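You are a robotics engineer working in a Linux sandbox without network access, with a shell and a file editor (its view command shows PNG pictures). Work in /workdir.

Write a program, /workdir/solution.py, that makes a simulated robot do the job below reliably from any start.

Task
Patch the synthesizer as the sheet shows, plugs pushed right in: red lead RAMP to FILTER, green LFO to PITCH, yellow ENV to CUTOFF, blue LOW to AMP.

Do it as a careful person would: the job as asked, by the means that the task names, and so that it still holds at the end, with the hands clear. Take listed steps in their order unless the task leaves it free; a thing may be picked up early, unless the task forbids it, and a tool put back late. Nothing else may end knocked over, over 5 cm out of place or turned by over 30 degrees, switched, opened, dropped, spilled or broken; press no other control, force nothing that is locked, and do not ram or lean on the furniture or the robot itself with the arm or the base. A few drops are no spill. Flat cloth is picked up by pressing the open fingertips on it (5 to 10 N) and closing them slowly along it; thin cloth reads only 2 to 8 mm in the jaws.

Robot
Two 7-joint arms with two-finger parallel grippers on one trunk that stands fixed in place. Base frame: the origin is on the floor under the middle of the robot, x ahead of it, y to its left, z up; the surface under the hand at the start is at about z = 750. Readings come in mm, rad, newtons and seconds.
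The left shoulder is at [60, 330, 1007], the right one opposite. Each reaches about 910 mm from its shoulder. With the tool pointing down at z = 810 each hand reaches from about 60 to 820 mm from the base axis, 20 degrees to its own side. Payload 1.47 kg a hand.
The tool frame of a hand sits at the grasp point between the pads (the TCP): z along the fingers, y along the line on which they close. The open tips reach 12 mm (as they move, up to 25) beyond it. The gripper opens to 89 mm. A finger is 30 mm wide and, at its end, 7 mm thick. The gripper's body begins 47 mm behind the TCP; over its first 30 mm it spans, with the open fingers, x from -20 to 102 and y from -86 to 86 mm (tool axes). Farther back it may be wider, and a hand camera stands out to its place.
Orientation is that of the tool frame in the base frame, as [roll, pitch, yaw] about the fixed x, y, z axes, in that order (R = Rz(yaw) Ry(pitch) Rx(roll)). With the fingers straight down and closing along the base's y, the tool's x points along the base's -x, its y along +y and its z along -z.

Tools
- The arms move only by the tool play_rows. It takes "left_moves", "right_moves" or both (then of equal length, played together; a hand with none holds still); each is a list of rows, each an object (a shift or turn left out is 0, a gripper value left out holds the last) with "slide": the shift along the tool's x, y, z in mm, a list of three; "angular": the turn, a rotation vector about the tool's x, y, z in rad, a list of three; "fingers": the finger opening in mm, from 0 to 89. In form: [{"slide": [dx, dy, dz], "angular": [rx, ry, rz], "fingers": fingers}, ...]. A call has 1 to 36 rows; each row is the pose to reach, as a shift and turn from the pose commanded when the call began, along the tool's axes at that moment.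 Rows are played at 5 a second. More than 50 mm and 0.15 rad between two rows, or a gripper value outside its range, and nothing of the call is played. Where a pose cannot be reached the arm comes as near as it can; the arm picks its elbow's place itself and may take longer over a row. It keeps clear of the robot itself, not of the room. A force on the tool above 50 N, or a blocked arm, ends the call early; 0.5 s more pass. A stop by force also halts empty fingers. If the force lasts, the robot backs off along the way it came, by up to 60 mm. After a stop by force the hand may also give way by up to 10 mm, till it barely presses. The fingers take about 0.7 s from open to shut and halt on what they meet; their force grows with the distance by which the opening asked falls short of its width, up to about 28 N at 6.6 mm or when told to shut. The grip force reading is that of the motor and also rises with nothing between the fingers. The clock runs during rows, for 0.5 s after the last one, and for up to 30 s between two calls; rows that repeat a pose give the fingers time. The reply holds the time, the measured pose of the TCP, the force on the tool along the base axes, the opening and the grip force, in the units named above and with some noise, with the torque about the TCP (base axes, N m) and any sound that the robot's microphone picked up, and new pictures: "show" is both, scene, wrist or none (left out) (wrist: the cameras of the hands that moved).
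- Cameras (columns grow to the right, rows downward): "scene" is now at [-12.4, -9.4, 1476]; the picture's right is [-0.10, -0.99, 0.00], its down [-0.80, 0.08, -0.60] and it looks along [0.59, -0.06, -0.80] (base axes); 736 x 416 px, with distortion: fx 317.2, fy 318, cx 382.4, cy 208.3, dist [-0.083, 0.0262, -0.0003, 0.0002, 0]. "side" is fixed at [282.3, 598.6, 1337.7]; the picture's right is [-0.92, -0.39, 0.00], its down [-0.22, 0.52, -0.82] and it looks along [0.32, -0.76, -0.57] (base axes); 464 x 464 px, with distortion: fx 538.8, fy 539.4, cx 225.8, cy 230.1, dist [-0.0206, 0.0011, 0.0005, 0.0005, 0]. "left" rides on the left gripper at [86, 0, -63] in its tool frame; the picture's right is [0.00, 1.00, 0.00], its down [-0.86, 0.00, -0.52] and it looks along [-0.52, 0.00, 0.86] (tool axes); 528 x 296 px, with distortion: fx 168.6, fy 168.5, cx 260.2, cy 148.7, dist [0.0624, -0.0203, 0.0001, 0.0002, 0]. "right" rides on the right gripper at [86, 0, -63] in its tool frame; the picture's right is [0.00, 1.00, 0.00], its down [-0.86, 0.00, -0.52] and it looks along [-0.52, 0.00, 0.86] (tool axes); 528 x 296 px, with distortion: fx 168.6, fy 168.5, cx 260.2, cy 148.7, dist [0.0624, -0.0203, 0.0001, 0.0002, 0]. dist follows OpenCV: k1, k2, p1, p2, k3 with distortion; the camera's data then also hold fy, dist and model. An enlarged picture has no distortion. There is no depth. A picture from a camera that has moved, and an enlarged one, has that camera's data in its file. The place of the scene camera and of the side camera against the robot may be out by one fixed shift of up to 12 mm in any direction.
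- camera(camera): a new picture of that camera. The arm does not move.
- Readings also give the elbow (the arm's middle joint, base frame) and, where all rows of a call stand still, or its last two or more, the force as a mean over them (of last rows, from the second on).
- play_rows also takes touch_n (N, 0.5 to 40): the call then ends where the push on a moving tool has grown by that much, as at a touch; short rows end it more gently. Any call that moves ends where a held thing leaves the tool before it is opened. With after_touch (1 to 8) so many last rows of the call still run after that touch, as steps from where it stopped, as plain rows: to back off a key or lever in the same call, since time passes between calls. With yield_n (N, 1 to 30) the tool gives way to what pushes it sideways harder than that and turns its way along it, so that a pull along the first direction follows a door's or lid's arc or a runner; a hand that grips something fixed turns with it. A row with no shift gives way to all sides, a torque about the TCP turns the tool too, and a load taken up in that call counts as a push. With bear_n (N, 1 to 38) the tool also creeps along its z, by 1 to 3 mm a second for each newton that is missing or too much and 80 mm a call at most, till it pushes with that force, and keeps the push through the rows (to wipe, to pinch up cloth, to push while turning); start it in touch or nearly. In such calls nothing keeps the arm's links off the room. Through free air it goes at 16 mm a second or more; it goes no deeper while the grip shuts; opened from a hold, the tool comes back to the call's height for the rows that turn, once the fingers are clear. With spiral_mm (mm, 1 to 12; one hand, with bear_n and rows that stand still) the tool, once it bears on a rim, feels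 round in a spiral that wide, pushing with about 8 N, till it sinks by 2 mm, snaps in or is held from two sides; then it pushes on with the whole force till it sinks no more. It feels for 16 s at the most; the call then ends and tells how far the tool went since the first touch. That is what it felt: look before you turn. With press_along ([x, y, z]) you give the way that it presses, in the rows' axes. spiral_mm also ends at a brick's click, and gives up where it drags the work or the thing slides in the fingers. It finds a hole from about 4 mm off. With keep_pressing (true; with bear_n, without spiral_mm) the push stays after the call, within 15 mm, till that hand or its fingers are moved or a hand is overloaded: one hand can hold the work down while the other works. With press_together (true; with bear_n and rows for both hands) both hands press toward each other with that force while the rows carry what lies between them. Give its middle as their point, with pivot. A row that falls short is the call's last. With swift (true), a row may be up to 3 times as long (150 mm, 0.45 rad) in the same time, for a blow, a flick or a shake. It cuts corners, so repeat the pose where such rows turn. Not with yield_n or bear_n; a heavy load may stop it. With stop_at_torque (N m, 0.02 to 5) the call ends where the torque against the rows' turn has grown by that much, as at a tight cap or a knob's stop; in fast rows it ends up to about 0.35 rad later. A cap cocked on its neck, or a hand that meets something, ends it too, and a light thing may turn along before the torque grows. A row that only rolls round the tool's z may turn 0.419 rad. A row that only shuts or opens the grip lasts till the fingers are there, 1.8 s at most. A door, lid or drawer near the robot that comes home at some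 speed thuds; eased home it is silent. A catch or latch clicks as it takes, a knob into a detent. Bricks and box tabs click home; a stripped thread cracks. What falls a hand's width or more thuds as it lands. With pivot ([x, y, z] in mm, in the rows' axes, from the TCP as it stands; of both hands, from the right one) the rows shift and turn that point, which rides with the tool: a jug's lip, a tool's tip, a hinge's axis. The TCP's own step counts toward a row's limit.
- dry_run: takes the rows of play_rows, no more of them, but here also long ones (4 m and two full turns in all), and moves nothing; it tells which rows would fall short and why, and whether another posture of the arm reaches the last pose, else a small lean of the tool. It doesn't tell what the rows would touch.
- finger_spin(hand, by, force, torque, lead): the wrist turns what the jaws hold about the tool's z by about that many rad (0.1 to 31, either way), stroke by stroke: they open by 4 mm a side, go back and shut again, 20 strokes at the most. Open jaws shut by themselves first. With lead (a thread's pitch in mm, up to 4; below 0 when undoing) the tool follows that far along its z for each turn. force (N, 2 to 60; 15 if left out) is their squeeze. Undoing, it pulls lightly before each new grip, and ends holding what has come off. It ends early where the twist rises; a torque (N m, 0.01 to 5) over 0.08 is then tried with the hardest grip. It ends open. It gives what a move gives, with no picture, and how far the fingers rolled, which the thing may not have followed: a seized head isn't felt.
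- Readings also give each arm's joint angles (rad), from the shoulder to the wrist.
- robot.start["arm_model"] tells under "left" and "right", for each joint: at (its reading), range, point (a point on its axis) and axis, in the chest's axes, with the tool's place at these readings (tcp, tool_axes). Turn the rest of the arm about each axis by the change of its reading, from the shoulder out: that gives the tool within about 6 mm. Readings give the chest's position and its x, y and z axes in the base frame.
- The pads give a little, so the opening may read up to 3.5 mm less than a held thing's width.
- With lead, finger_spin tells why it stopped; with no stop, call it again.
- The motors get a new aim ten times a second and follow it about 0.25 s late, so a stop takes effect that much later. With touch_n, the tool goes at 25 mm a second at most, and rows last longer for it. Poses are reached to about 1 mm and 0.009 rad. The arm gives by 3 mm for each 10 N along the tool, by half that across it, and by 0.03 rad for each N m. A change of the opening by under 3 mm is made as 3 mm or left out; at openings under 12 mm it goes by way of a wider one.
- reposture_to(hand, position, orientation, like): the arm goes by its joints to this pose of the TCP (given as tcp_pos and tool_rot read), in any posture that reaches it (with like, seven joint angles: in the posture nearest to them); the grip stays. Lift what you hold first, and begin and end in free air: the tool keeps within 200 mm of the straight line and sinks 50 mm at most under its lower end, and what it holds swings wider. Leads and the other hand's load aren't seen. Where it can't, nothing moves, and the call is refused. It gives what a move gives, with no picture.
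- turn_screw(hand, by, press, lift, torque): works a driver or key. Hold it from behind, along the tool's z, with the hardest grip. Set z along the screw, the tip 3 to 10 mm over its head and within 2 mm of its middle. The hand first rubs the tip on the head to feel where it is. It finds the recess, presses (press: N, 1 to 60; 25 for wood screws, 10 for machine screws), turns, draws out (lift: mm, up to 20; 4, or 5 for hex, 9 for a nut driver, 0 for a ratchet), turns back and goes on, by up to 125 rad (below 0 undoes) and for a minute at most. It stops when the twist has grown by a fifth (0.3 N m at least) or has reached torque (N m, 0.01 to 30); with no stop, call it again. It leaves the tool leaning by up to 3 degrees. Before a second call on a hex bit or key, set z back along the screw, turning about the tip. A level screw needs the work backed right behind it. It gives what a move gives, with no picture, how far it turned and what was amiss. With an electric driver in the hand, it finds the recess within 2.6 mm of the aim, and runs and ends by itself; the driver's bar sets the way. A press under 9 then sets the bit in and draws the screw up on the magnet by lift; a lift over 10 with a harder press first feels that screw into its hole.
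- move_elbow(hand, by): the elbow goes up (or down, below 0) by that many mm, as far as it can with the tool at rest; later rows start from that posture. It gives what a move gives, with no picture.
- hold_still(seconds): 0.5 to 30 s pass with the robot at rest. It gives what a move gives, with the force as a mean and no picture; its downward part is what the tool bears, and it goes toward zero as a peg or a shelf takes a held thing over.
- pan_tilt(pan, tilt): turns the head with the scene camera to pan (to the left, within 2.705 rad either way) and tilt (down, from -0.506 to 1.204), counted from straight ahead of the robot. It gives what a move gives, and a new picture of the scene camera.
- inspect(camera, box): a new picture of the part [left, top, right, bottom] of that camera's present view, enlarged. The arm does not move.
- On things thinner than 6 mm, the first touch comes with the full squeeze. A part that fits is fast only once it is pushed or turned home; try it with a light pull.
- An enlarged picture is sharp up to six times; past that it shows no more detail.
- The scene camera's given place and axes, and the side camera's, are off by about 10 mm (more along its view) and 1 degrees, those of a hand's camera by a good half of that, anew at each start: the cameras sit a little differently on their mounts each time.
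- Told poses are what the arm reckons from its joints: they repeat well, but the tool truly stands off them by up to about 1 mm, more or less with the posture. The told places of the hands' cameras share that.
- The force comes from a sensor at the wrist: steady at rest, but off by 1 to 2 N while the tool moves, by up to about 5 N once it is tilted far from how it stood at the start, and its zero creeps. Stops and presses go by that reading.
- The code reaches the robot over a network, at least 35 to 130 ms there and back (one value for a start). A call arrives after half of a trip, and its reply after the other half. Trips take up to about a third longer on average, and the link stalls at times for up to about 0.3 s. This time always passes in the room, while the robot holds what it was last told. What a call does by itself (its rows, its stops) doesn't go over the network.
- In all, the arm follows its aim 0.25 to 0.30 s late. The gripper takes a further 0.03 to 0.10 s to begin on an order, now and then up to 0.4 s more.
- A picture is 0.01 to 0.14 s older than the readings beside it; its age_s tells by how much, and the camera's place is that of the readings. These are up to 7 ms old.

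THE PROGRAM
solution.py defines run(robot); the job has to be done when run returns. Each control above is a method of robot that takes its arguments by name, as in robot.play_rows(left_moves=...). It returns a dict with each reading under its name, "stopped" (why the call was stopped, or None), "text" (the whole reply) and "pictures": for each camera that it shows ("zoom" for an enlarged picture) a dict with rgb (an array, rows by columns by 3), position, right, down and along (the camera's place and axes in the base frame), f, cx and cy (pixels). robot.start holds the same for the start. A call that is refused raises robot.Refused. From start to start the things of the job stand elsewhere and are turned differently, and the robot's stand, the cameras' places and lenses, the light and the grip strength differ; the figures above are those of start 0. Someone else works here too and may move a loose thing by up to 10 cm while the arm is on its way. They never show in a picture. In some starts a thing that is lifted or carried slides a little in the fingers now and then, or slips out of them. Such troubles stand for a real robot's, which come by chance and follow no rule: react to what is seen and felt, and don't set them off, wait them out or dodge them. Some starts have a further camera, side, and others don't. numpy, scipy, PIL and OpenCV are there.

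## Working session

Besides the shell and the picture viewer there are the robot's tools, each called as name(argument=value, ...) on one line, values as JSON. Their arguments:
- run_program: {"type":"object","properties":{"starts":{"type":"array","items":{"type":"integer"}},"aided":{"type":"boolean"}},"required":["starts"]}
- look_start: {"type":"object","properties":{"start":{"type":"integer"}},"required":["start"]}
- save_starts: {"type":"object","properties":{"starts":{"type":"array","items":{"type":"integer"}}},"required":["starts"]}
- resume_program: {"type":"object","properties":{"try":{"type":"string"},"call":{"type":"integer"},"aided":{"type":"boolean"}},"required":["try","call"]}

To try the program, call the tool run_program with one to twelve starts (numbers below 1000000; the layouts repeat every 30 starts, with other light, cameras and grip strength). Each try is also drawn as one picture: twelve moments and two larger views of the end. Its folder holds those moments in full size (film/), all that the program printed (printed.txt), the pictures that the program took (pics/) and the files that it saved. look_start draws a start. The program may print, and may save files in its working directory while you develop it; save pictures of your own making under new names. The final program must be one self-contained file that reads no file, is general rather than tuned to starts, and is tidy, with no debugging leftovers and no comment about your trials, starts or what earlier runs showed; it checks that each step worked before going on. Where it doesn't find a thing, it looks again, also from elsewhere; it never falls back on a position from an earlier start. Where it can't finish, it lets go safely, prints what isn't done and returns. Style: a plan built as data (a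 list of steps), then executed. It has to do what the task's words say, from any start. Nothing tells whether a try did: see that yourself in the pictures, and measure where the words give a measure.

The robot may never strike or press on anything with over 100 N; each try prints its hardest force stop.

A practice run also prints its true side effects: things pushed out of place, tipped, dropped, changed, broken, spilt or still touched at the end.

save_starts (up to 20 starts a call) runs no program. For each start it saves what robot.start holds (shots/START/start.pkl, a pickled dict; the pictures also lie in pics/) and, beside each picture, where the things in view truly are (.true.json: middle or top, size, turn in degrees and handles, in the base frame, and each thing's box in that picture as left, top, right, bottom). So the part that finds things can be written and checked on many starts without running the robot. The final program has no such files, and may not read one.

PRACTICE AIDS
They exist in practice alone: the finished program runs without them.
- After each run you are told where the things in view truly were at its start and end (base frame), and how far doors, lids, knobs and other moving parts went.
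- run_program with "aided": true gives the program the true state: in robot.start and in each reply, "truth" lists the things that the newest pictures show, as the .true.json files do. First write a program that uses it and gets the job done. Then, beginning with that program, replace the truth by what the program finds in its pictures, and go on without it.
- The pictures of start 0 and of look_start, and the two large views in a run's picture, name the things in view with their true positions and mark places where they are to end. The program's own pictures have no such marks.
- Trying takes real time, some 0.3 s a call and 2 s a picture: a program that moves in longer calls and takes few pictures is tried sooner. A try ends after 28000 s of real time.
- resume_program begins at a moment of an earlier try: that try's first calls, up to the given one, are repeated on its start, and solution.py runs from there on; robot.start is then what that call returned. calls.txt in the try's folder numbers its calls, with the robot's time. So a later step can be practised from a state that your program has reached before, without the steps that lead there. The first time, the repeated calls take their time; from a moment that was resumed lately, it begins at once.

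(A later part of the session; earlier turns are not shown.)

```bash
cd /workdir; cat src/a_head.py src/b_arm.py
```

```text
"""Patch the synthesizer: each plug is taken across its barrel, turned upright and pushed into its jack.

Lengths are in mm, angles in rad, forces in N. The panel frame has its origin in the LFO jack,
x away from the player, y to the player's left and z up.
"""
from collections import Counter, namedtuple
from functools import lru_cache
from itertools import cycle, product

import cv2
import numpy as np
from scipy.ndimage import map_coordinates
from scipy.optimize import least_squares
from scipy.spatial import cKDTree
from scipy.spatial.transform import Rotation as Rot

PATCH = [("red", "RAMP", "FILTER"), ("green", "LFO", "PITCH"), ("yellow", "ENV", "CUTOFF"), ("blue", "LOW", "AMP")]

# The synthesizer and its leads.
ROWS = [("RAMP", "PULSE", "LFO", "ENV", "LOW"), ("PITCH", "FILTER", "GATE", "CUTOFF", "AMP")]
JACKS = {name: np.array([-47.0 * i, 90.0 - 45.0 * j, 0.0]) for i, row in enumerate(ROWS) for j, name in enumerate(row)}
TABLE_Z, CASE_HEIGHT = 750.0, 56.0
CASE_FRONT, CASE_BACK, CASE_SIDE, CHEEK_Y = -84.0, 86.0, 129.0, 124.0
PIN, BARREL, BOOT, RADIUS, CORD = 30.0, 29.5, 13.5, 7.0, 380.0

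SIDES = {"left": 1, "right": -1}
GENTLE = 4.0  # the force that counts as a touch
UP = np.array([0.0, 0.0, 1.0])
DEG = np.pi / 180

Box = namedtuple("Box", "centre axes half")
Plug = namedtuple("Plug", "shoulder tail")  # where the pin meets the barrel, and the unit vector toward the cord


class Trouble(Exception):
    """A step did not go as planned; it may be tried again after a fresh look."""


class Refusal(Trouble):
    """The robot did not take a call, and nothing moved."""


# ---------------------------------------------------------------- geometry

def unit(v):
    return v / np.maximum(np.linalg.norm(v, axis=-1, keepdims=True), 1e-9)


def dist(a, b):
    return np.linalg.norm(np.asarray(a) - b, axis=-1)


def wrap(angle):
    return (angle + np.pi) % (2 * np.pi) - np.pi


def heading(azimuth, slope=0.0):
    return np.array([np.cos(azimuth) * np.cos(slope), np.sin(azimuth) * np.cos(slope), np.sin(slope)])


def azimuth_of(v):
    return np.arctan2(v[1], v[0])


def turn(vector):
    return Rot.from_rotvec(vector).as_matrix()


def turn_between(a, b):
    """The rotation vector that takes the axes a to the axes b."""
    return Rot.from_matrix(b @ a.T).as_rotvec()


def tool_axes(azimuth, tilt):
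    """Fingers swung from straight down toward the azimuth by tilt, with the camera ahead of or above them."""
    x, z = heading(azimuth, tilt), heading(azimuth, tilt - np.pi / 2)
    return np.stack([x, np.cross(z, x), z], 1)


def box_between(low, high, origin=np.zeros(3), axes=np.eye(3)):
    low, high = np.array(low, float), np.array(high, float)
    return Box(origin + axes @ (low + high) / 2, axes, (high - low) / 2)


def rod(a, b, radius):
    along = unit(b - a)
    across = unit(np.cross(along, UP if abs(along[2]) < 0.9 else [0.0, 1.0, 0.0]))
    return Box((a + b) / 2, np.stack([along, across, np.cross(along, across)], 1),
               np.array([dist(a, b) / 2, radius, radius]))


def gaps(points, boxes):
    """For each point a lower bound of its distance to the boxes; below zero inside of one."""
    points = np.asarray(points, np.float32)
    flat = points.reshape(-1, 3).T
    gap = np.full(flat.shape[1], 1e3, np.float32)
    for centre, axes, half in boxes:
        local = np.abs(axes.T.astype(np.float32) @ flat - (centre @ axes).astype(np.float32)[:, None])
        gap = np.minimum(gap, (local - half.astype(np.float32)[:, None]).max(0))
    return gap.reshape(points.shape[:-1])


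def skin(near, far, step):
    """Points on the solid between two rectangles, each given as (x0, x1, y0, y1, z)."""
    near, far = np.array(near, float), np.array(far, float)
    size = np.maximum(near[[1, 3]] - near[[0, 2]], far[[1, 3]] - far[[0, 2]])
    counts = np.ceil(np.append(size, np.abs(far - near).max()) / step).astype(int) + 1
    grid = np.array(list(product(*(np.linspace(0, 1, n) for n in counts))))
    u, v, w = grid[((grid == 0) | (grid == 1)).any(1)].T
    x0, x1, y0, y1, z = near[:, None] + (far - near)[:, None] * w
    return np.stack([x0 + (x1 - x0) * u, y0 + (y1 - y0) * v, z], 1)


PAD_HALF, PAD_END = 16.0, 24.5
PALM = np.vstack([skin((-22, 22, -51, 51, -47), (-38, 38, -51, 51, -160), 17),
                  skin((-57, -33, -17, 17, -80), (-57, -33, -17, 17, -121), 14),
                  skin((85, 95, -14, 14, -64), (70, 108, -14, 14, -86), 14),
                  skin((70, 108, -14, 14, -86), (30, 75, -14, 14, -122), 14)])


@lru_cache(maxsize=None)
def hull(opening):
    """Points on the hand, in the tool frame, for openings of up to 40."""
    y = opening / 2
    finger = np.vstack([skin((-PAD_HALF, PAD_HALF, y, y + 7, PAD_END), (-PAD_HALF, PAD_HALF, y, y + 12, 17), 8),
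                        skin((-PAD_HALF, PAD_HALF, y, y + 12, 17), (-PAD_HALF, PAD_HALF, y, y + 14, -22), 13),
                        skin((-12, 12, y, y + 14, -22), (-12, 12, y + 30, y + 52, -42), 12),
                        skin((-12, 12, y + 30, y + 52, -42), (-12, 12, y + 30, y + 52, -54), 12)])
    return np.vstack([finger, finger * [1, -1, 1], PALM])


def placed(points, pos, rot):
    """Points of the tool frame in the base frame, for one pose or many."""
    return np.asarray(pos)[..., None, :] + points @ np.swapaxes(rot, -1, -2)


def plug_in_hand(lean, depth, start):
    """A plug between the pads, in the tool frame.

    Its tail is turned by lean from the camera's side toward the wrist. The pads begin at start
    behind its shoulder and reach past its axis by depth.
    """
    tail = np.array([np.cos(lean), 0.0, -np.sin(lean)])
    past = np.sign(np.cos(lean)) * np.array([np.sin(lean), 0.0, np.cos(lean)])
    corners = np.array([[-PAD_HALF, 0.0, PAD_END], [PAD_HALF, 0.0, PAD_END]])
    return Plug(((corners @ tail).min() - start) * tail + ((corners @ past).max() - depth) * past, tail)


def middle(plug):
    return plug.shoulder + plug.tail * BARREL / 2


def spine(plug, lengths):
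    """Points on a plug's axis, at these distances behind its shoulder."""
    return plug.shoulder + np.outer(lengths, plug.tail)


def end_for_end(plug):
    return Plug(plug.shoulder + plug.tail * BARREL, -plug.tail)


def underside(plug):
    """The height of a lying plug's lowest point."""
    return (spine(plug, (-PIN, 0, BARREL))[:, 2] - (3.0, RADIUS, RADIUS)).min()


def pose_for(held, plug, across):
    """The tool pose that puts a plug held as `held` onto `plug`, with the tool's y toward `across`."""
    def frame(tail, y):
        y = unit(y - tail * (y @ tail))
        return np.stack([tail, y, np.cross(tail, y)], 1)
    rot = frame(plug.tail, across) @ frame(held.tail, np.array([0.0, 1.0, 0.0])).T
    return plug.shoulder - rot @ held.shoulder, rot


# ---------------------------------------------------------------- arms

class Arm:
    """Kinematics of one arm, for many postures at once."""

    SEEDS = np.array([[-1.3, -0.4, -1.0, 0.9, -2.9, 0.4, -2.9], [1.3, 1.0, 1.0, 2.5, 2.9, 1.8, 2.9]])
    STRAIGHT_ELBOW, LINK_RADIUS = 2.72, np.repeat([65.0, 62.0, 46.0], 5)

    def __init__(self, start, side):
        model = start["arm_model"][side]
        axes, origin = np.array(start["chest axes"]).T, np.array(start["chest position"])
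        self.at = np.array(model["at"])
        self.low, self.high = np.array(model["range"]).T
        self.high[3] = min(self.high[3], self.STRAIGHT_ELBOW + 0.1)
        self.point = np.array(model["point"]) @ axes.T + origin
        self.axis = unit(np.array(model["axis"]) @ axes.T)
        self.tcp = axes @ model["tcp"] + origin
        self.tool = Rot.from_matrix(axes @ np.array(model["tool_axes"]).T).as_matrix()
        self.random = np.random.default_rng(0)

    def forward(self, q):
        """The tool's position and axes, and each joint's point and axis."""
        q = np.atleast_2d(q) - self.at
        rot, shift = np.tile(np.eye(3), (len(q), 1, 1)), np.zeros((len(q), 3))
        points, axes = np.empty((len(q), 7, 3)), np.empty((len(q), 7, 3))
        for i, (point, axis) in enumerate(zip(self.point, self.axis)):
            points[:, i], axes[:, i] = rot @ point + shift, rot @ axis
            k, a = np.cross(np.eye(3), axis), q[:, i, None, None]
            rot = rot @ (np.eye(3) + np.sin(a) * k + (1 - np.cos(a)) * (k @ k))
            shift = points[:, i] - rot @ point
        return rot @ self.tcp + shift, rot @ self.tool, points, axes

    def links(self, points):
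        """Centres of the balls, of LINK_RADIUS, that cover the arm."""
        chain, t = points[:, [1, 3, 4, 6], None], np.linspace(0, 1, 5)[:, None]
        return (chain[:, :-1] * (1 - t) + chain[:, 1:] * t).reshape(len(points), -1, 3)

    def solve(self, pos, rot, seeds, rounds):
        """Damped least squares from each seed, shunning the joint limits; also tells which ones arrived."""
        q, low, high = np.array(seeds, float), self.low + 0.12, self.high - 0.12
        for k in range(rounds + 1):
            p, r, points, axes = self.forward(q)
            error = np.hstack([(pos - p) / 300, Rot.from_matrix(rot @ r.transpose(0, 2, 1)).as_rotvec()])
            if k == rounds:
                return q, np.abs(error).max(1) < 3e-3
            jac = np.concatenate([np.cross(axes, p[:, None] - points) / 300, axes], 2)
            push = 0.3 * (np.maximum(low + 0.35 - q, 0) - np.maximum(q - high + 0.35, 0)) * (k < rounds - 4)
            rest = error - np.einsum("nij,ni->nj", jac, push)
            gram = jac.transpose(0, 2, 1) @ jac + 1e-4 * np.eye(6)
            step = push + (jac @ np.linalg.solve(gram, rest[..., None]))[..., 0]
            q = np.clip(q + step / np.maximum(1, np.abs(step).max(1, keepdims=True) / 0.4), low, high)

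    def strain(self, q):
        """A cost for joints near their limits, a swung-out elbow and a wrist bent the wrong way."""
        room = np.minimum(q - self.low, self.high - q)
        return (4 * np.maximum(0.4 - room, 0).sum(-1) + 0.5 * np.abs(q[..., 2]) ** 2
                + 4 * np.maximum(0.35 - q[..., 5], 0))

    def postures(self, chains, now, tries):
        """Postures along chains of poses, from `now` and random seeds: the chain's index and its postures."""
        pos = np.array([[p for p, _ in chain] for chain in chains])
        rot = np.array([[r for _, r in chain] for chain in chains])
        index = np.repeat(np.arange(len(chains)), tries + 1)
        q = self.random.uniform(*self.SEEDS, (len(index), 7))
        q[::tries + 1] = now
        q, ok = self.solve(pos[index, -1], rot[index, -1], q, 28)
        index, path = index[ok], q[ok, None]
        for k in range(pos.shape[1] - 2, -1, -1):
            if not len(index):
                return index, np.empty((0, pos.shape[1], 7))
            q, ok = self.solve(pos[index, k], rot[index, k], path[:, 0], 12)
            ok &= np.abs(q - path[:, 0]).max(1) < 0.5 + dist(pos[index, k], pos[index, k + 1]) / 250
            index, path = index[ok], np.concatenate([q[:, None], path], 1)[ok]
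        return index, path


class Hand:
    """One hand of the robot: its readings and its moves. `held` is the plug in it, in the tool frame."""

    COARSE = hull(40)[::3]

    def __init__(self, link, side):
        self.link, self.side, self.sign = link, side, SIDES[side]
        self.arm = Arm(link.robot.start, side)
        self.camera = Camera(link, side, link.robot.start["pictures"][side], self)
        self.held, self.width = None, 0.0

    def read(self, name):
        return np.array(self.link.now[f"{self.side}_{name}"], float)

    @property
    def pose(self):
        return self.read("tcp_pos"), Rot.from_euler("xyz", self.read("tool_rot")).as_matrix()

    @property
    def joints(self):
        return self.read("joint angles")

    @property
    def plug(self):
        pos, rot = self.pose
        return Plug(pos + rot @ self.held.shoulder, rot @ self.held.tail)

    def take(self, plug):
        """Note that this plug is held; the pads keep it in the plane between them."""
        pos, rot = self.pose
        tail = unit(plug.tail @ rot * [1, 0, 1])
        self.held = Plug((middle(plug) - pos) @ rot * [1, 0, 1] - tail * BARREL / 2, tail)
        self.width = self.read("opening")

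    def boxes(self):
        """The room that this arm takes up."""
        pos, rot, points, _ = self.arm.forward(self.joints)
        chain = points[0, [1, 3, 4, 6]]
        return [rod(a, b, 55.0) for a, b in zip(chain, chain[1:])] + [
            box_between((-45, -65, -160), (105, 65, 25), pos[0], rot[0])]

    def command(self, name, **arguments):
        """Make a call that moves this hand; tell whether it was stopped."""
        reply = self.link.call(name, **arguments)
        if self.held is not None and self.read("opening") < 0.5 * self.width:
            self.held = None
            raise Trouble(f"the lead slipped out of the {self.side} hand")
        return bool(reply["stopped"])

    def play(self, rows, **options):
        return self.command("play_rows", **{f"{self.side}_moves": rows}, **options)

    def slide(self, goal, axes=None, step=30.0, touch=None):
        """Go straight to a pose, or only till a touch of that many N; tell whether something stopped the hand."""
        pos, rot = self.pose
        shift, swing = (goal - pos) @ rot, np.zeros(3) if axes is None else turn_between(rot, axes) @ rot
        count = int(max(min(np.linalg.norm(shift) / step, 34), np.linalg.norm(swing) / 0.1)) + 1
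        rows = [{"slide": (shift * k / count).tolist(), "angular": (swing * k / count).tolist()}
                for k in range(1, count + 1)]
        return self.play(rows + rows[-1:], **({"touch_n": touch} if touch else {}))

    def shift(self, by, **options):
        return self.slide(self.pose[0] + by, **options)

    def feel_to(self, goal, axes=None, touch=GENTLE):
        """Go straight to a pose through what should be free air."""
        if self.slide(goal, axes, step=12.0, touch=touch):
            raise Trouble(f"the {self.side} hand met something on its way")
        if dist(self.pose[0], goal) > 6:
            raise Trouble(f"the {self.side} hand fell short of its goal")

    def press(self, force, spiral):
        """Press straight down, feeling round for a hole; tell whether one was found."""
        return self.play([{}] * 4, bear_n=force, spiral_mm=spiral, press_along=(-UP @ self.pose[1]).tolist())

    def grip(self, opening):
        if opening:
            self.held = None
        self.play([{"fingers": opening}] * 4)
        return float(self.read("opening"))

    def swing(self, q):
        """Go by the joints to a posture."""
        pos, rot, _, _ = self.arm.forward(q)
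        stopped = self.command("reposture_to", hand=self.side, position=pos[0].tolist(), like=q.tolist(),
                               orientation=Rot.from_matrix(rot[0]).as_euler("xyz").tolist())
        if stopped or dist(self.pose[0], pos[0]) > 15:
            raise Trouble(f"the {self.side} arm was stopped on its way")

    def room(self, q, boxes, points=None):
        """How far arm and hand stay from the boxes, for postures in an array of any shape."""
        pos, rot, joints, _ = self.arm.forward(q.reshape(-1, 7))
        gap = (gaps(self.arm.links(joints), boxes) - self.arm.LINK_RADIUS).min(1)
        if points is not None:
            gap = np.minimum(gap, gaps(placed(points, pos, rot), boxes).min(1))
        return gap.reshape(q.shape[:-1])

    def line_cost(self, a, b, boxes, extra):
        """The cost of straight joint moves from postures a to postures b; 100 and more where they hit something.

        extra(positions, axes) adds a cost for poses of the tool on the way.
        """
        a, b = np.broadcast_arrays(np.atleast_2d(a), np.atleast_2d(b))
        t = np.linspace(0, 1, 12)[1:, None]
        q = a[:, None] * (1 - t) + b[:, None] * t
        points = self.COARSE if self.held is None else np.vstack([self.COARSE, spine(self.held, (-PIN, 0))])
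        gap, least = self.room(q, boxes, points).min(1), min(self.room(self.joints, boxes, points) - 1, 5)
        cost = 0.5 * np.linalg.norm(b - a, axis=1) + np.maximum(35 - gap, 0) / 10 + 100 * (gap < least)
        pos, rot, _, _ = self.arm.forward(q.reshape(-1, 7))
        return cost + extra(pos, rot).reshape(q.shape[:2]).max(1)

    def route(self, goals, costs, boxes, extra):
        """The best of the goal postures, and the way there: straight, or by one posture in between."""
        now = self.joints
        near = np.argsort(costs + 0.5 * np.linalg.norm(goals - now, axis=1))[:60]
        total = costs[near] + self.line_cost(now, goals[near], boxes, extra)
        best, way = near[total.argmin()], []
        if total.min() > costs[near[0]] + 0.5 * np.linalg.norm(goals[near[0]] - now) + 1:
            random = self.arm.random
            pick = random.choice(np.append(near[:8], best), 240)
            via = now + (goals[pick] - now) * random.uniform(0.2, 0.8, (240, 1)) + random.normal(0, 0.3, (240, 7))
            via = np.clip(via, self.arm.low + 0.15, self.arm.high - 0.15)
            around = (costs[pick] + self.line_cost(now, via, boxes, extra)
                      + self.line_cost(via, goals[pick], boxes, extra) + 0.3)
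            if around.min() < total.min():
                best, way, total = pick[around.argmin()], [via[around.argmin()]], around
        if total.min() >= 100:
            raise Trouble(f"the {self.side} arm has no free way to its goal")
        return best, way + [goals[best]]

    def reach(self, chains, boxes, tries=10):
        """Postures that follow chains of poses with the arm in the clear: chain index, postures and cost."""
        index, path = self.arm.postures(chains, self.joints, tries) if len(chains) else ([], [])
        if not len(index):
            return np.empty(0, int), np.empty((0, 1, 7)), np.empty(0)
        gap = self.room(path, boxes).min(1)
        cost = self.arm.strain(path).max(1) + np.maximum(30 - gap, 0) / 15
        clear = (gap > 0) & (self.room(path[:, 0], boxes, self.COARSE) > 10)
        return index[clear], path[clear], cost[clear]

    def efforts(self, chains, boxes):
        """The cost of each chain of poses in its best posture; infinite where there is none."""
        index, _, cost = self.reach(chains, boxes)
        best = np.full(len(chains), np.inf)
        np.minimum.at(best, index, cost)
        return best

    def travel(self, chains, costs, boxes, extra):
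        """Go to the first pose of the best chain of poses, and give that chain's index."""
        index, path, cost = self.reach(chains, boxes, max(16, 40 // max(len(chains), 1)))
        if not len(index):
            raise Trouble(f"the {self.side} hand cannot reach its goal")
        cost = cost + np.asarray(costs, float)[index]
        for parts in (1, 2, 3, 3, 3):
            best, way = self.route(path[:, 0], cost, boxes, extra)
            try:
                for q in way:
                    for part in np.linspace(self.joints, q, parts + 1)[1:]:
                        self.swing(part)
            except Refusal:
                cost[np.abs(path[:, 0] - way[-1]).max(1) < 0.3] += parts - 1
            else:
                self.play([{}])
                return index[best]
        raise Trouble(f"the {self.side} arm was refused every way to its goal")


class Link:
    """The robot and its latest readings."""

    def __init__(self, robot):
        self.robot, self.now, self.last = robot, dict(robot.start), {}

    def call(self, name, **arguments):
        try:
            reply = getattr(self.robot, name)(**arguments)
        except self.robot.Refused as refusal:
            raise Refusal(f"{name} was refused: {refusal}") from None
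        self.last = reply
        self.now.update(reply)
        return reply

    def heard(self, sound):
        """Whether the microphone picked up this sound during the last call."""
        return sound in str(self.last.get("heard"))
```

```bash
cd /workdir; cat src/c_view.py src/d_panel.py src/e_plugs.py
```

```text
# ---------------------------------------------------------------- cameras

def camera_frame(picture):
    axes = np.array([picture["right"], picture["down"], picture["along"]], float).T
    return np.array(picture["position"], float), Rot.from_matrix(axes).as_matrix()


class View:
    """An enlarged picture, free of distortion, with the camera that took it."""

    def __init__(self, camera, picture):
        self.camera, self.rgb = camera, np.asarray(picture["rgb"])
        self.told = camera_frame(picture)
        self.f, self.middle = picture["f"], np.array([picture["cx"], picture["cy"]], float)
        self.size = np.array(self.rgb.shape[1::-1])

    def frame(self, fix=None):
        """The camera's place and axes, with the error of its mounting taken out."""
        fix = self.camera.fix if fix is None else fix
        pos, axes = self.told
        return pos + axes @ fix[:3], axes @ turn(fix[3:])

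    def project(self, points, fix=None):
        pos, axes = self.frame(fix)
        local = (points - pos) @ axes
        return self.middle + self.f * local[..., :2] / np.maximum(local[..., 2:], 1.0)

    def scale(self, points):
        """Pixels for each mm at these points."""
        pos, axes = self.frame()
        return self.f / np.maximum((points - pos) @ axes[:, 2], 1.0)

    def on_level(self, pixels, z):
        """Where the rays through these pixels meet the height z."""
        pos, axes = self.frame()
        flat = (np.asarray(pixels, float) - self.middle) / self.f
        rays = np.concatenate([flat, np.ones_like(flat[..., :1])], -1) @ axes.T
        return pos + rays * ((z - pos[2]) / np.minimum(rays[..., 2:], -1e-3))

    def shows(self, pixels, margin=0):
        return ((pixels >= margin) & (pixels <= self.size - 1 - margin)).all(-1)

    def sample(self, image, points):
        """The image's values at a grid of points; zero outside of it."""
        return cv2.remap(image, self.project(points).astype(np.float32), None, cv2.INTER_LINEAR)


class Camera:
    """The scene camera or a hand's camera; `fix` is the error of its mounting, as a shift and a turn."""

    def __init__(self, link, name, picture, hand=None):
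        self.link, self.name, self.hand, self.lens = link, name, hand, picture
        self.fix = np.zeros(6)
        self.doubt = np.array([10.0, 10.0, 30.0, DEG, DEG, DEG]) * (0.6 if hand else 1.0)
        pos, axes = camera_frame(picture)
        tcp, rot = hand.pose if hand else (np.zeros(3), np.eye(3))
        self.mount = rot.T @ (pos - tcp), rot.T @ axes

    def look(self, points=None):
        """A picture enlarged onto these points, or of all that the camera sees."""
        size = np.array(self.lens["rgb"].shape[1::-1], float)
        low, high = np.zeros(2), size
        if points is not None:
            tcp, rot = self.hand.pose if self.hand else (np.zeros(3), np.eye(3))
            local = (points - tcp - rot @ self.mount[0]) @ rot @ self.mount[1]
            flat = np.clip(local[:, :2] / np.maximum(local[:, 2:], 1.0), -1.6, 1.6)
            k1, k2 = self.lens.get("dist", (0, 0))[:2]
            r2 = (flat ** 2).sum(1, keepdims=True)
            pixels = flat * (1 + k1 * r2 + k2 * r2 ** 2) * self.lens["f"] + [self.lens["cx"], self.lens["cy"]]
            span = size * np.clip((np.ptp(pixels, axis=0) / size).max(), 1 / 6, 1)
            low = np.clip((pixels.min(0) + pixels.max(0) - span) / 2, 0, size - span)
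            high = low + span
        box = [int(round(v)) for v in (*low, *high)]
        return View(self, self.link.call("inspect", camera=self.name, box=box)["pictures"]["zoom"])

    def aim(self, target, distance, rot):
        """The tool pose with these axes from which a hand's camera looks straight at the target."""
        return target - rot @ (self.mount[0] + distance * self.mount[1][:, 2]), rot

    def above(self, target, height):
        """Tool poses from which a hand's camera looks straight down at the target."""
        axes = [tool_axes(azimuth * DEG, tilt * DEG) for azimuth, tilt in product(range(-90, 91, 45), (15, 8))]
        return [(target + height * UP - rot @ self.mount[0], rot) for rot in axes]


def around(point, x, y=None, z=0.0):
    return point + np.array(list(product((-x, x), (-(y or x), y or x), (-z, z))))


# ---------------------------------------------------------------- finding the synthesizer

def panel_grid(x0, x1, y0, y1, step):
    x, y = np.meshgrid(np.arange(x0, x1 + step / 2, step), np.arange(y0, y1 + step / 2, step), indexing="ij")
    return np.stack([x, y, np.zeros_like(x)], -1)


def blurred(image, sigma):
    return cv2.GaussianBlur(image, (0, 0), max(float(sigma), 0.3))


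def peak(scores):
    """The highest score and its place, to a fraction of a cell; None for the place if it lies on the border."""
    i, j = np.unravel_index(scores.argmax(), scores.shape)
    if not (0 < i < scores.shape[0] - 1 and 0 < j < scores.shape[1] - 1):
        return scores[i, j], None
    lines = scores[i - 1:i + 2, j], scores[i, j - 1:j + 2]
    return scores[i, j], np.array([i, j]) + [(a - c) / min(2 * (a - 2 * b + c), -1e-9) for a, b, c in lines]


class Panel:
    """Where the synthesizer stands: pose is (x, y, yaw) and z the height of its panel.

    Until the cameras are calibrated the panel may look too large or small; a pose then has a scale as well.
    """

    STEP, FACE, TOLERANCE = 0.5, (-80.0, 26.0, -118.0, 118.0), 2.5
    GRID = panel_grid(*FACE, STEP)

    def __init__(self):
        self.pose, self.z, self.calibrated = None, TABLE_Z + CASE_HEIGHT, False
        x, y = self.GRID[..., 0], self.GRID[..., 1]
        face = np.zeros(x.shape, np.float32)
        for jack in JACKS.values():
            ring = np.hypot(x - jack[0], y - jack[1])
            face[(ring > 3.8) & (ring < 9.2)] = 0.6
            face[(abs(x + 20) < 6.5) & (abs(y - jack[1]) < 21)] = 0.8
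            face[(abs(x + 67) < 4) & (abs(y - jack[1]) < 17)] = 0.4
        self.face = blurred(face, 1.5)
        self.marks = [self.mark(jack, 11.5, 11.5) for jack in JACKS.values()]
        self.ring = self.mark(JACKS["LFO"], 10, 10)[1]

    def mark(self, point, *half):
        """A point of the panel, and the pattern around it."""
        (i, j), (di, dj) = ((point[:2] - self.FACE[::2]) / self.STEP).astype(int), (int(h / self.STEP) for h in half)
        return point, self.face[i - di:i + di + 1, j - dj:j + dj + 1]

    @property
    def yaw(self):
        return self.pose[2]

    @property
    def table(self):
        return self.z - CASE_HEIGHT

    def to_base(self, points, pose=None):
        x, y, yaw, scale = (*(self.pose if pose is None else pose), 1.0)[:4]
        return scale * np.asarray(points, float) @ turn(UP * yaw).T + [x, y, self.z]

    def to_panel(self, points):
        return (points - self.to_base(np.zeros(3))) @ turn(UP * self.yaw)

    def box(self, low, high):
        return box_between(low, high, self.to_base(np.zeros(3)), turn(UP * self.yaw))

    def outline(self, margin, pose=None):
        return self.to_base(around(np.array([-25.0, 0.0, 0.0]), 65 + margin, 130 + margin), pose)

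    def shades(self, view, place, blur):
        """The view's brightness, smoothed over blur mm; strong colours count as dark."""
        return blurred(np.sqrt(view.rgb.min(2).astype(np.float32) + 4), blur * view.scale(place))

    def search(self, view, guess, reach, swing):
        """The pose, within reach and swing of the guess, at which the view looks most like the panel, or None."""
        step, (x0, x1, y0, y1) = 2.0, self.FACE
        image = self.shades(view, self.to_base(np.zeros(3), guess), 1.2)
        pattern = blurred(self.face, 2.4)[::4, ::4]
        pattern = pattern - blurred(pattern, 5)
        grid, best = panel_grid(x0 - reach, x1 + reach, y0 - reach, y1 + reach, step), (0.0, None)
        yaws = guess[2] + np.linspace(-swing, swing, 2 * int(swing / (2.5 * DEG)) + 1)
        for rest in product(yaws) if self.calibrated else product(yaws, (0.86, 0.93, 1.0, 1.07, 1.15)):
            pose = (*guess[:2], *rest)
            flat = view.sample(image, self.to_base(grid, pose))
            flat = flat - blurred(flat, 5)
            flat = flat / (np.sqrt(blurred(flat ** 2, 8)) + 0.3)
            score, cell = peak(cv2.matchTemplate(flat, pattern, cv2.TM_CCORR) / np.abs(pattern).sum())
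            if cell is not None and score > best[0]:
                best = score, np.array([*self.to_base([*(cell * step - reach), 0], pose)[:2], *rest])
        return best[1]

    def match(self, view, pose, marks, slack, least=0.68):
        """Those of the marks that the view shows near their places for this pose, and their pixels."""
        image = self.shades(view, self.to_base(np.zeros(3), pose), 0.4)
        points, pixels = [], []
        for mark, pattern in marks:
            x, y = (np.array(pattern.shape) - 1) / 2 * self.STEP
            if not view.shows(view.project(self.to_base(around(mark, x - 3, y - 3), pose))).all():
                continue
            grid = self.to_base(panel_grid(-x - slack, x + slack, -y - slack, y + slack, self.STEP) + mark, pose)
            score, cell = peak(cv2.matchTemplate(view.sample(image, grid), pattern, cv2.TM_CCOEFF_NORMED))
            if cell is not None and score > least:
                points.append(mark)
                pixels.append(view.project(self.to_base(mark + [*(cell * self.STEP - slack), 0], pose)))
        return np.array(points), np.array(pixels)

    def sight(self, view, guess, reach):
        """The panel in one view: its pose, the marks seen and their pixels; None if it is not there."""
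        pose = self.search(view, guess, reach, 10 * DEG)
        for slack in (7.0, 3.0):
            if pose is None:
                return None
            points, pixels = self.match(view, pose, self.marks, slack)
            if len(points) < 4:
                return None
            seen = view.on_level(pixels, self.z)
            pose = least_squares(lambda p: (self.to_base(points, p) - seen)[:, :2].ravel(), pose,
                                 loss="cauchy", x_scale="jac").x
        good = dist(self.to_base(points, pose), seen) < 4
        if good.sum() < 4 or np.ptp(points[good, 1]) < 40:
            return None
        return pose[:3], points[good], pixels[good]

    def see_jack(self, view, jack):
        """Where a near view shows a jack; None if there is none about where it should be."""
        _, pixels = self.match(view, self.pose, [(JACKS[jack], self.ring)], 6.0, 0.62)
        return view.on_level(pixels[0], self.z) if len(pixels) else None

    def calibrate(self, sightings):
        """Fit the cameras' mountings and the panel's place to several views; give the misfit left."""
        cameras = list(dict.fromkeys(view.camera for view, _, _ in sightings))
        doubt = np.concatenate([camera.doubt for camera in cameras])

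        def misfit(x):
            fixes = dict(zip(cameras, (x[4:] * doubt).reshape(-1, 6)))
            errors = []
            for view, points, pixels in sightings:
                places = self.to_base(points, x[:3]) + UP * x[3]
                errors.append((view.project(places, fixes[view.camera]) - pixels) / view.scale(places)[:, None])
            return np.concatenate(errors).ravel()

        start = np.concatenate([self.pose[:3], [0.0], np.concatenate([camera.fix for camera in cameras]) / doubt])
        x = least_squares(lambda x: np.concatenate([misfit(x) / 0.6, x[3:4] / 1.5, x[4:]]), start,
                          loss="soft_l1", f_scale=2.0, x_scale="jac").x
        error = float(np.percentile(np.abs(misfit(x)), 95))
        if error <= self.TOLERANCE:
            self.pose, self.z, self.calibrated = x[:3], self.z + x[3], True
            for camera, fix in zip(cameras, (x[4:] * doubt).reshape(-1, 6)):
                camera.fix = fix
        return error

    def learn(self, sightings):
        """Take the panel's real look, lettering included, from the calibrated views."""
        faces = []
        for view, _, _ in sightings:
            grid = self.to_base(self.GRID)
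            face = view.sample(self.shades(view, grid[0, 0], 0.4), grid)
            shown = view.shows(view.project(grid))
            faces.append(np.where(shown, (face - face[shown].mean()) / face[shown].std(), np.nan))
        self.face = np.nan_to_num(np.nanmedian(faces, 0)).astype(np.float32)
        self.marks = [self.mark(jack, 11.5, 11.5) for jack in JACKS.values()]
        self.marks += [self.mark(jack - (20, 0, 0), 9, 18) for jack in JACKS.values()]


# ---------------------------------------------------------------- finding plugs

# Hue and its tolerance, in degrees, and the saturation that marks the core of each lead's colour.
COLOURS = {"red": (-4, 15, 0.36), "green": (135, 45, 0.24), "yellow": (55, 19, 0.48), "blue": (220, 25, 0.3)}


def colour_mask(view, colour, scale):
    """Pixels of a colour: its saturated cores, grown over gloss and shade to where the chroma falls off."""
    hue, tolerance, core = COLOURS[colour]
    image = blurred(view.rgb.astype(np.float32), 0.7)
    grey = np.median(image[::4, ::4].reshape(-1, 3), 0) + 5
    h, s, v = cv2.split(cv2.cvtColor(image * np.clip(grey.mean() / grey, 0.85, 1.2), cv2.COLOR_RGB2HSV))
    chroma = s * v * (np.abs((h - hue + 180) % 360 - 180) < tolerance)

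    def widest(values, mm):
        size = 2 * max(int(round(mm * scale)), 2) + 1
        return cv2.dilate(values, cv2.getStructuringElement(cv2.MORPH_ELLIPSE, (size, size)))

    near_core = widest((chroma > core * (v + 12)).astype(np.uint8), 6.0)
    return near_core & (chroma > 0.4 * widest(chroma, 2.5)) & (chroma > 0.3 * core * v + 6)


class Silhouette:
    """What a view shows of one colour, as the signed distance to its edge in pixels; below zero inside."""

    def __init__(self, view, colour, near):
        self.view, mask = view, colour_mask(view, colour, view.scale(near))
        _, labels, stats, _ = cv2.connectedComponentsWithStats(1 - mask, connectivity=4)
        mask[(stats[:, cv2.CC_STAT_AREA] < 70 * view.scale(near) ** 2)[labels]] = 1
        inside, outside = (cv2.distanceTransform(m, cv2.DIST_L2, cv2.DIST_MASK_PRECISE) for m in (mask, 1 - mask))
        self.edge = blurred(np.minimum(outside - inside + mask - 0.5, 500), 0.8)

    def depth(self, points):
        """How far, in mm, the points appear outside of the colour."""
        pixels = self.view.project(points)
        edge = map_coordinates(self.edge, [pixels[..., 1], pixels[..., 0]], order=1, mode="nearest")
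        return np.where(self.view.shows(pixels), edge / self.view.scale(points), 10.0)

    def cores(self):
        """The pixels that lie deepest inside of the colour, the deepest first, and their depths in pixels."""
        rows, columns = np.nonzero((self.edge <= cv2.erode(self.edge, np.ones((5, 5)))) & (self.edge < -1.5))
        order = np.argsort(self.edge[rows, columns])[:400]
        return np.stack([columns, rows], 1)[order], -self.edge[rows, columns][order]

    def spread(self, z):
        """Points of the colour, as if it all lay on the height z."""
        pixels = np.argwhere(self.edge < 0.3)[:, ::-1]
        return self.view.on_level(np.random.default_rng(0).permutation(pixels)[:4000], z)

    def bearings(self, plug):
        """Unit vectors across the plug: sideways as seen from the camera, and toward the cord in the picture."""
        ray = unit(plug.shoulder + plug.tail * BARREL / 2 - self.view.frame()[0])
        side = unit(np.cross(plug.tail, ray))
        return side, np.cross(side, plug.tail) * -np.sign(plug.tail @ ray + 1e-9)

    def misfit(self, plug):
        """How far the plug's outline lies from the colour's edge, point by point."""
        side, back = self.bearings(plug)
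        along, radius, angle = OUTLINE.T[:, :, None]
        return self.depth(plug.shoulder + along * plug.tail + radius * (np.cos(angle) * side + np.sin(angle) * back))

    def likeness(self, plug):
        """From 0 to 1: is the colour where the plug's barrel and boot would be, and not beside them?"""
        side, _ = self.bearings(plug)
        along, across, weight = PROBES.T
        inside = np.clip(0.5 - self.depth(plug.shoulder + along[:, None] * plug.tail + across[:, None] * side), 0, 1)
        return float(inside @ weight)


def plug_outline():
    """Points of a plug's outline, as distance from the shoulder, radius and angle round the axis."""
    flanks = [(a, RADIUS, 0) for a in np.linspace(3, BARREL - 3, 6)]
    boot = [(BARREL + 4, 4.0, 0), (BARREL + 8, 3.3, 0)]
    rims = [(0, RADIUS, -a * DEG) for a in (25, 40, 50, 58)] + [(BARREL, RADIUS, a * DEG) for a in (15, 30)]
    half = np.array(flanks + boot + rims)
    return np.vstack([half, half * [1, 1, -1] + [0, 0, np.pi]])


def plug_probes():
    """Points in and beside a plug, as distance from the shoulder, distance aside and weight."""
    groups = [(0.8, product(np.linspace(2, BARREL - 2, 6), (-4.5, 0, 4.5))),
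              (0.2, product(BARREL + np.array([3, 6, 9, 13]), (0,))),
              (-0.5, product(np.linspace(2, BARREL - 2, 6), (-10, 10))),
              (-0.3, product((-8, -12, -16), (-2, 0, 2))),
              (-0.3, product(BARREL + np.array([8, 12]), (-7, 7)))]
    groups = [(weight, list(points)) for weight, points in groups]
    return np.array([(*point, weight / len(points)) for weight, points in groups for point in points])


OUTLINE, PROBES = plug_outline(), plug_probes()
LIKE_A_PLUG = 0.55


def fit_plug(silhouettes, guess, doubts):
    """The plug that fits the silhouettes best, and the misfit of most of its outline.

    doubts(plug) gives the departures from what is expected, each in units of its uncertainty.
    """
    side = unit(np.cross(guess.tail, UP if abs(guess.tail[2]) < 0.9 else [1.0, 0.0, 0.0]))
    other = np.cross(guess.tail, side)

    def plug_at(x):
        tail = unit(guess.tail + (x[3] * side + x[4] * other) / 25)
        return Plug(guess.shoulder + x[:3] + (guess.tail - tail) * BARREL / 2, tail)

    def errors(x, soft):
        plug = plug_at(x)
        misfit = np.concatenate([s.misfit(plug) for s in silhouettes])
        return np.concatenate([np.sign(misfit) * soft * np.sqrt(np.log1p((misfit / soft) ** 2)) / 0.8, doubts(plug)])

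    x = np.zeros(5)
    for soft in (4.0, 0.8):
        x = least_squares(lambda v: errors(v - 100, soft), x + 100, diff_step=5e-4, max_nfev=25, xtol=1e-5).x - 100
    plug = plug_at(x)
    return plug, max(float(np.percentile(np.abs(s.misfit(plug)), 70)) for s in silhouettes)


def lying_on(z, height, slope):
    return lambda plug: [(underside(plug) - z) / height, plug.tail[2] / slope]


def spot_plugs(silhouette, level):
    """What may be plugs in one view, as (likeness, plug) with the likeliest first.

    They lie on the height level(pixel), which is None where none can.
    """
    view, tried, found = silhouette.view, [], []
    for pixel, depth in zip(*silhouette.cores()):
        z = level(pixel)
        if z is None:
            continue
        place = view.on_level(pixel, z + RADIUS)
        if not 3.8 < depth / view.scale(place) < 16 or any(dist(place, p) < 13 for p in tried):
            continue
        tried.append(place)
        tails = [heading(a * DEG) for a in range(0, 360, 15)]
        guess = max((Plug(place - tail * a, tail) for tail in tails for a in (7, 12, 16, 20, 25)),
                    key=silhouette.likeness)
        plug, _ = fit_plug([silhouette], guess, lying_on(z, 2.0, 0.03))
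        found.append((silhouette.likeness(plug), plug))
    plugs = []
    for likeness, plug in sorted(found, key=lambda item: -item[0]):
        if all(dist(middle(plug), middle(other)) > 13 for _, other in plugs):
            plugs.append((likeness, plug))
    return plugs


def strands(points):
    """The places where points of one colour form a single straight cord, each with the cord's direction."""
    for point in points[:300]:
        near = points[dist(points, point) < 14]
        spread, axes = np.linalg.eigh(np.cov(near.T, bias=True))
        if spread[1] < 2.2 ** 2 and spread[2] > 6.0 ** 2:
            yield near.mean(0), axes[:, 2]
```

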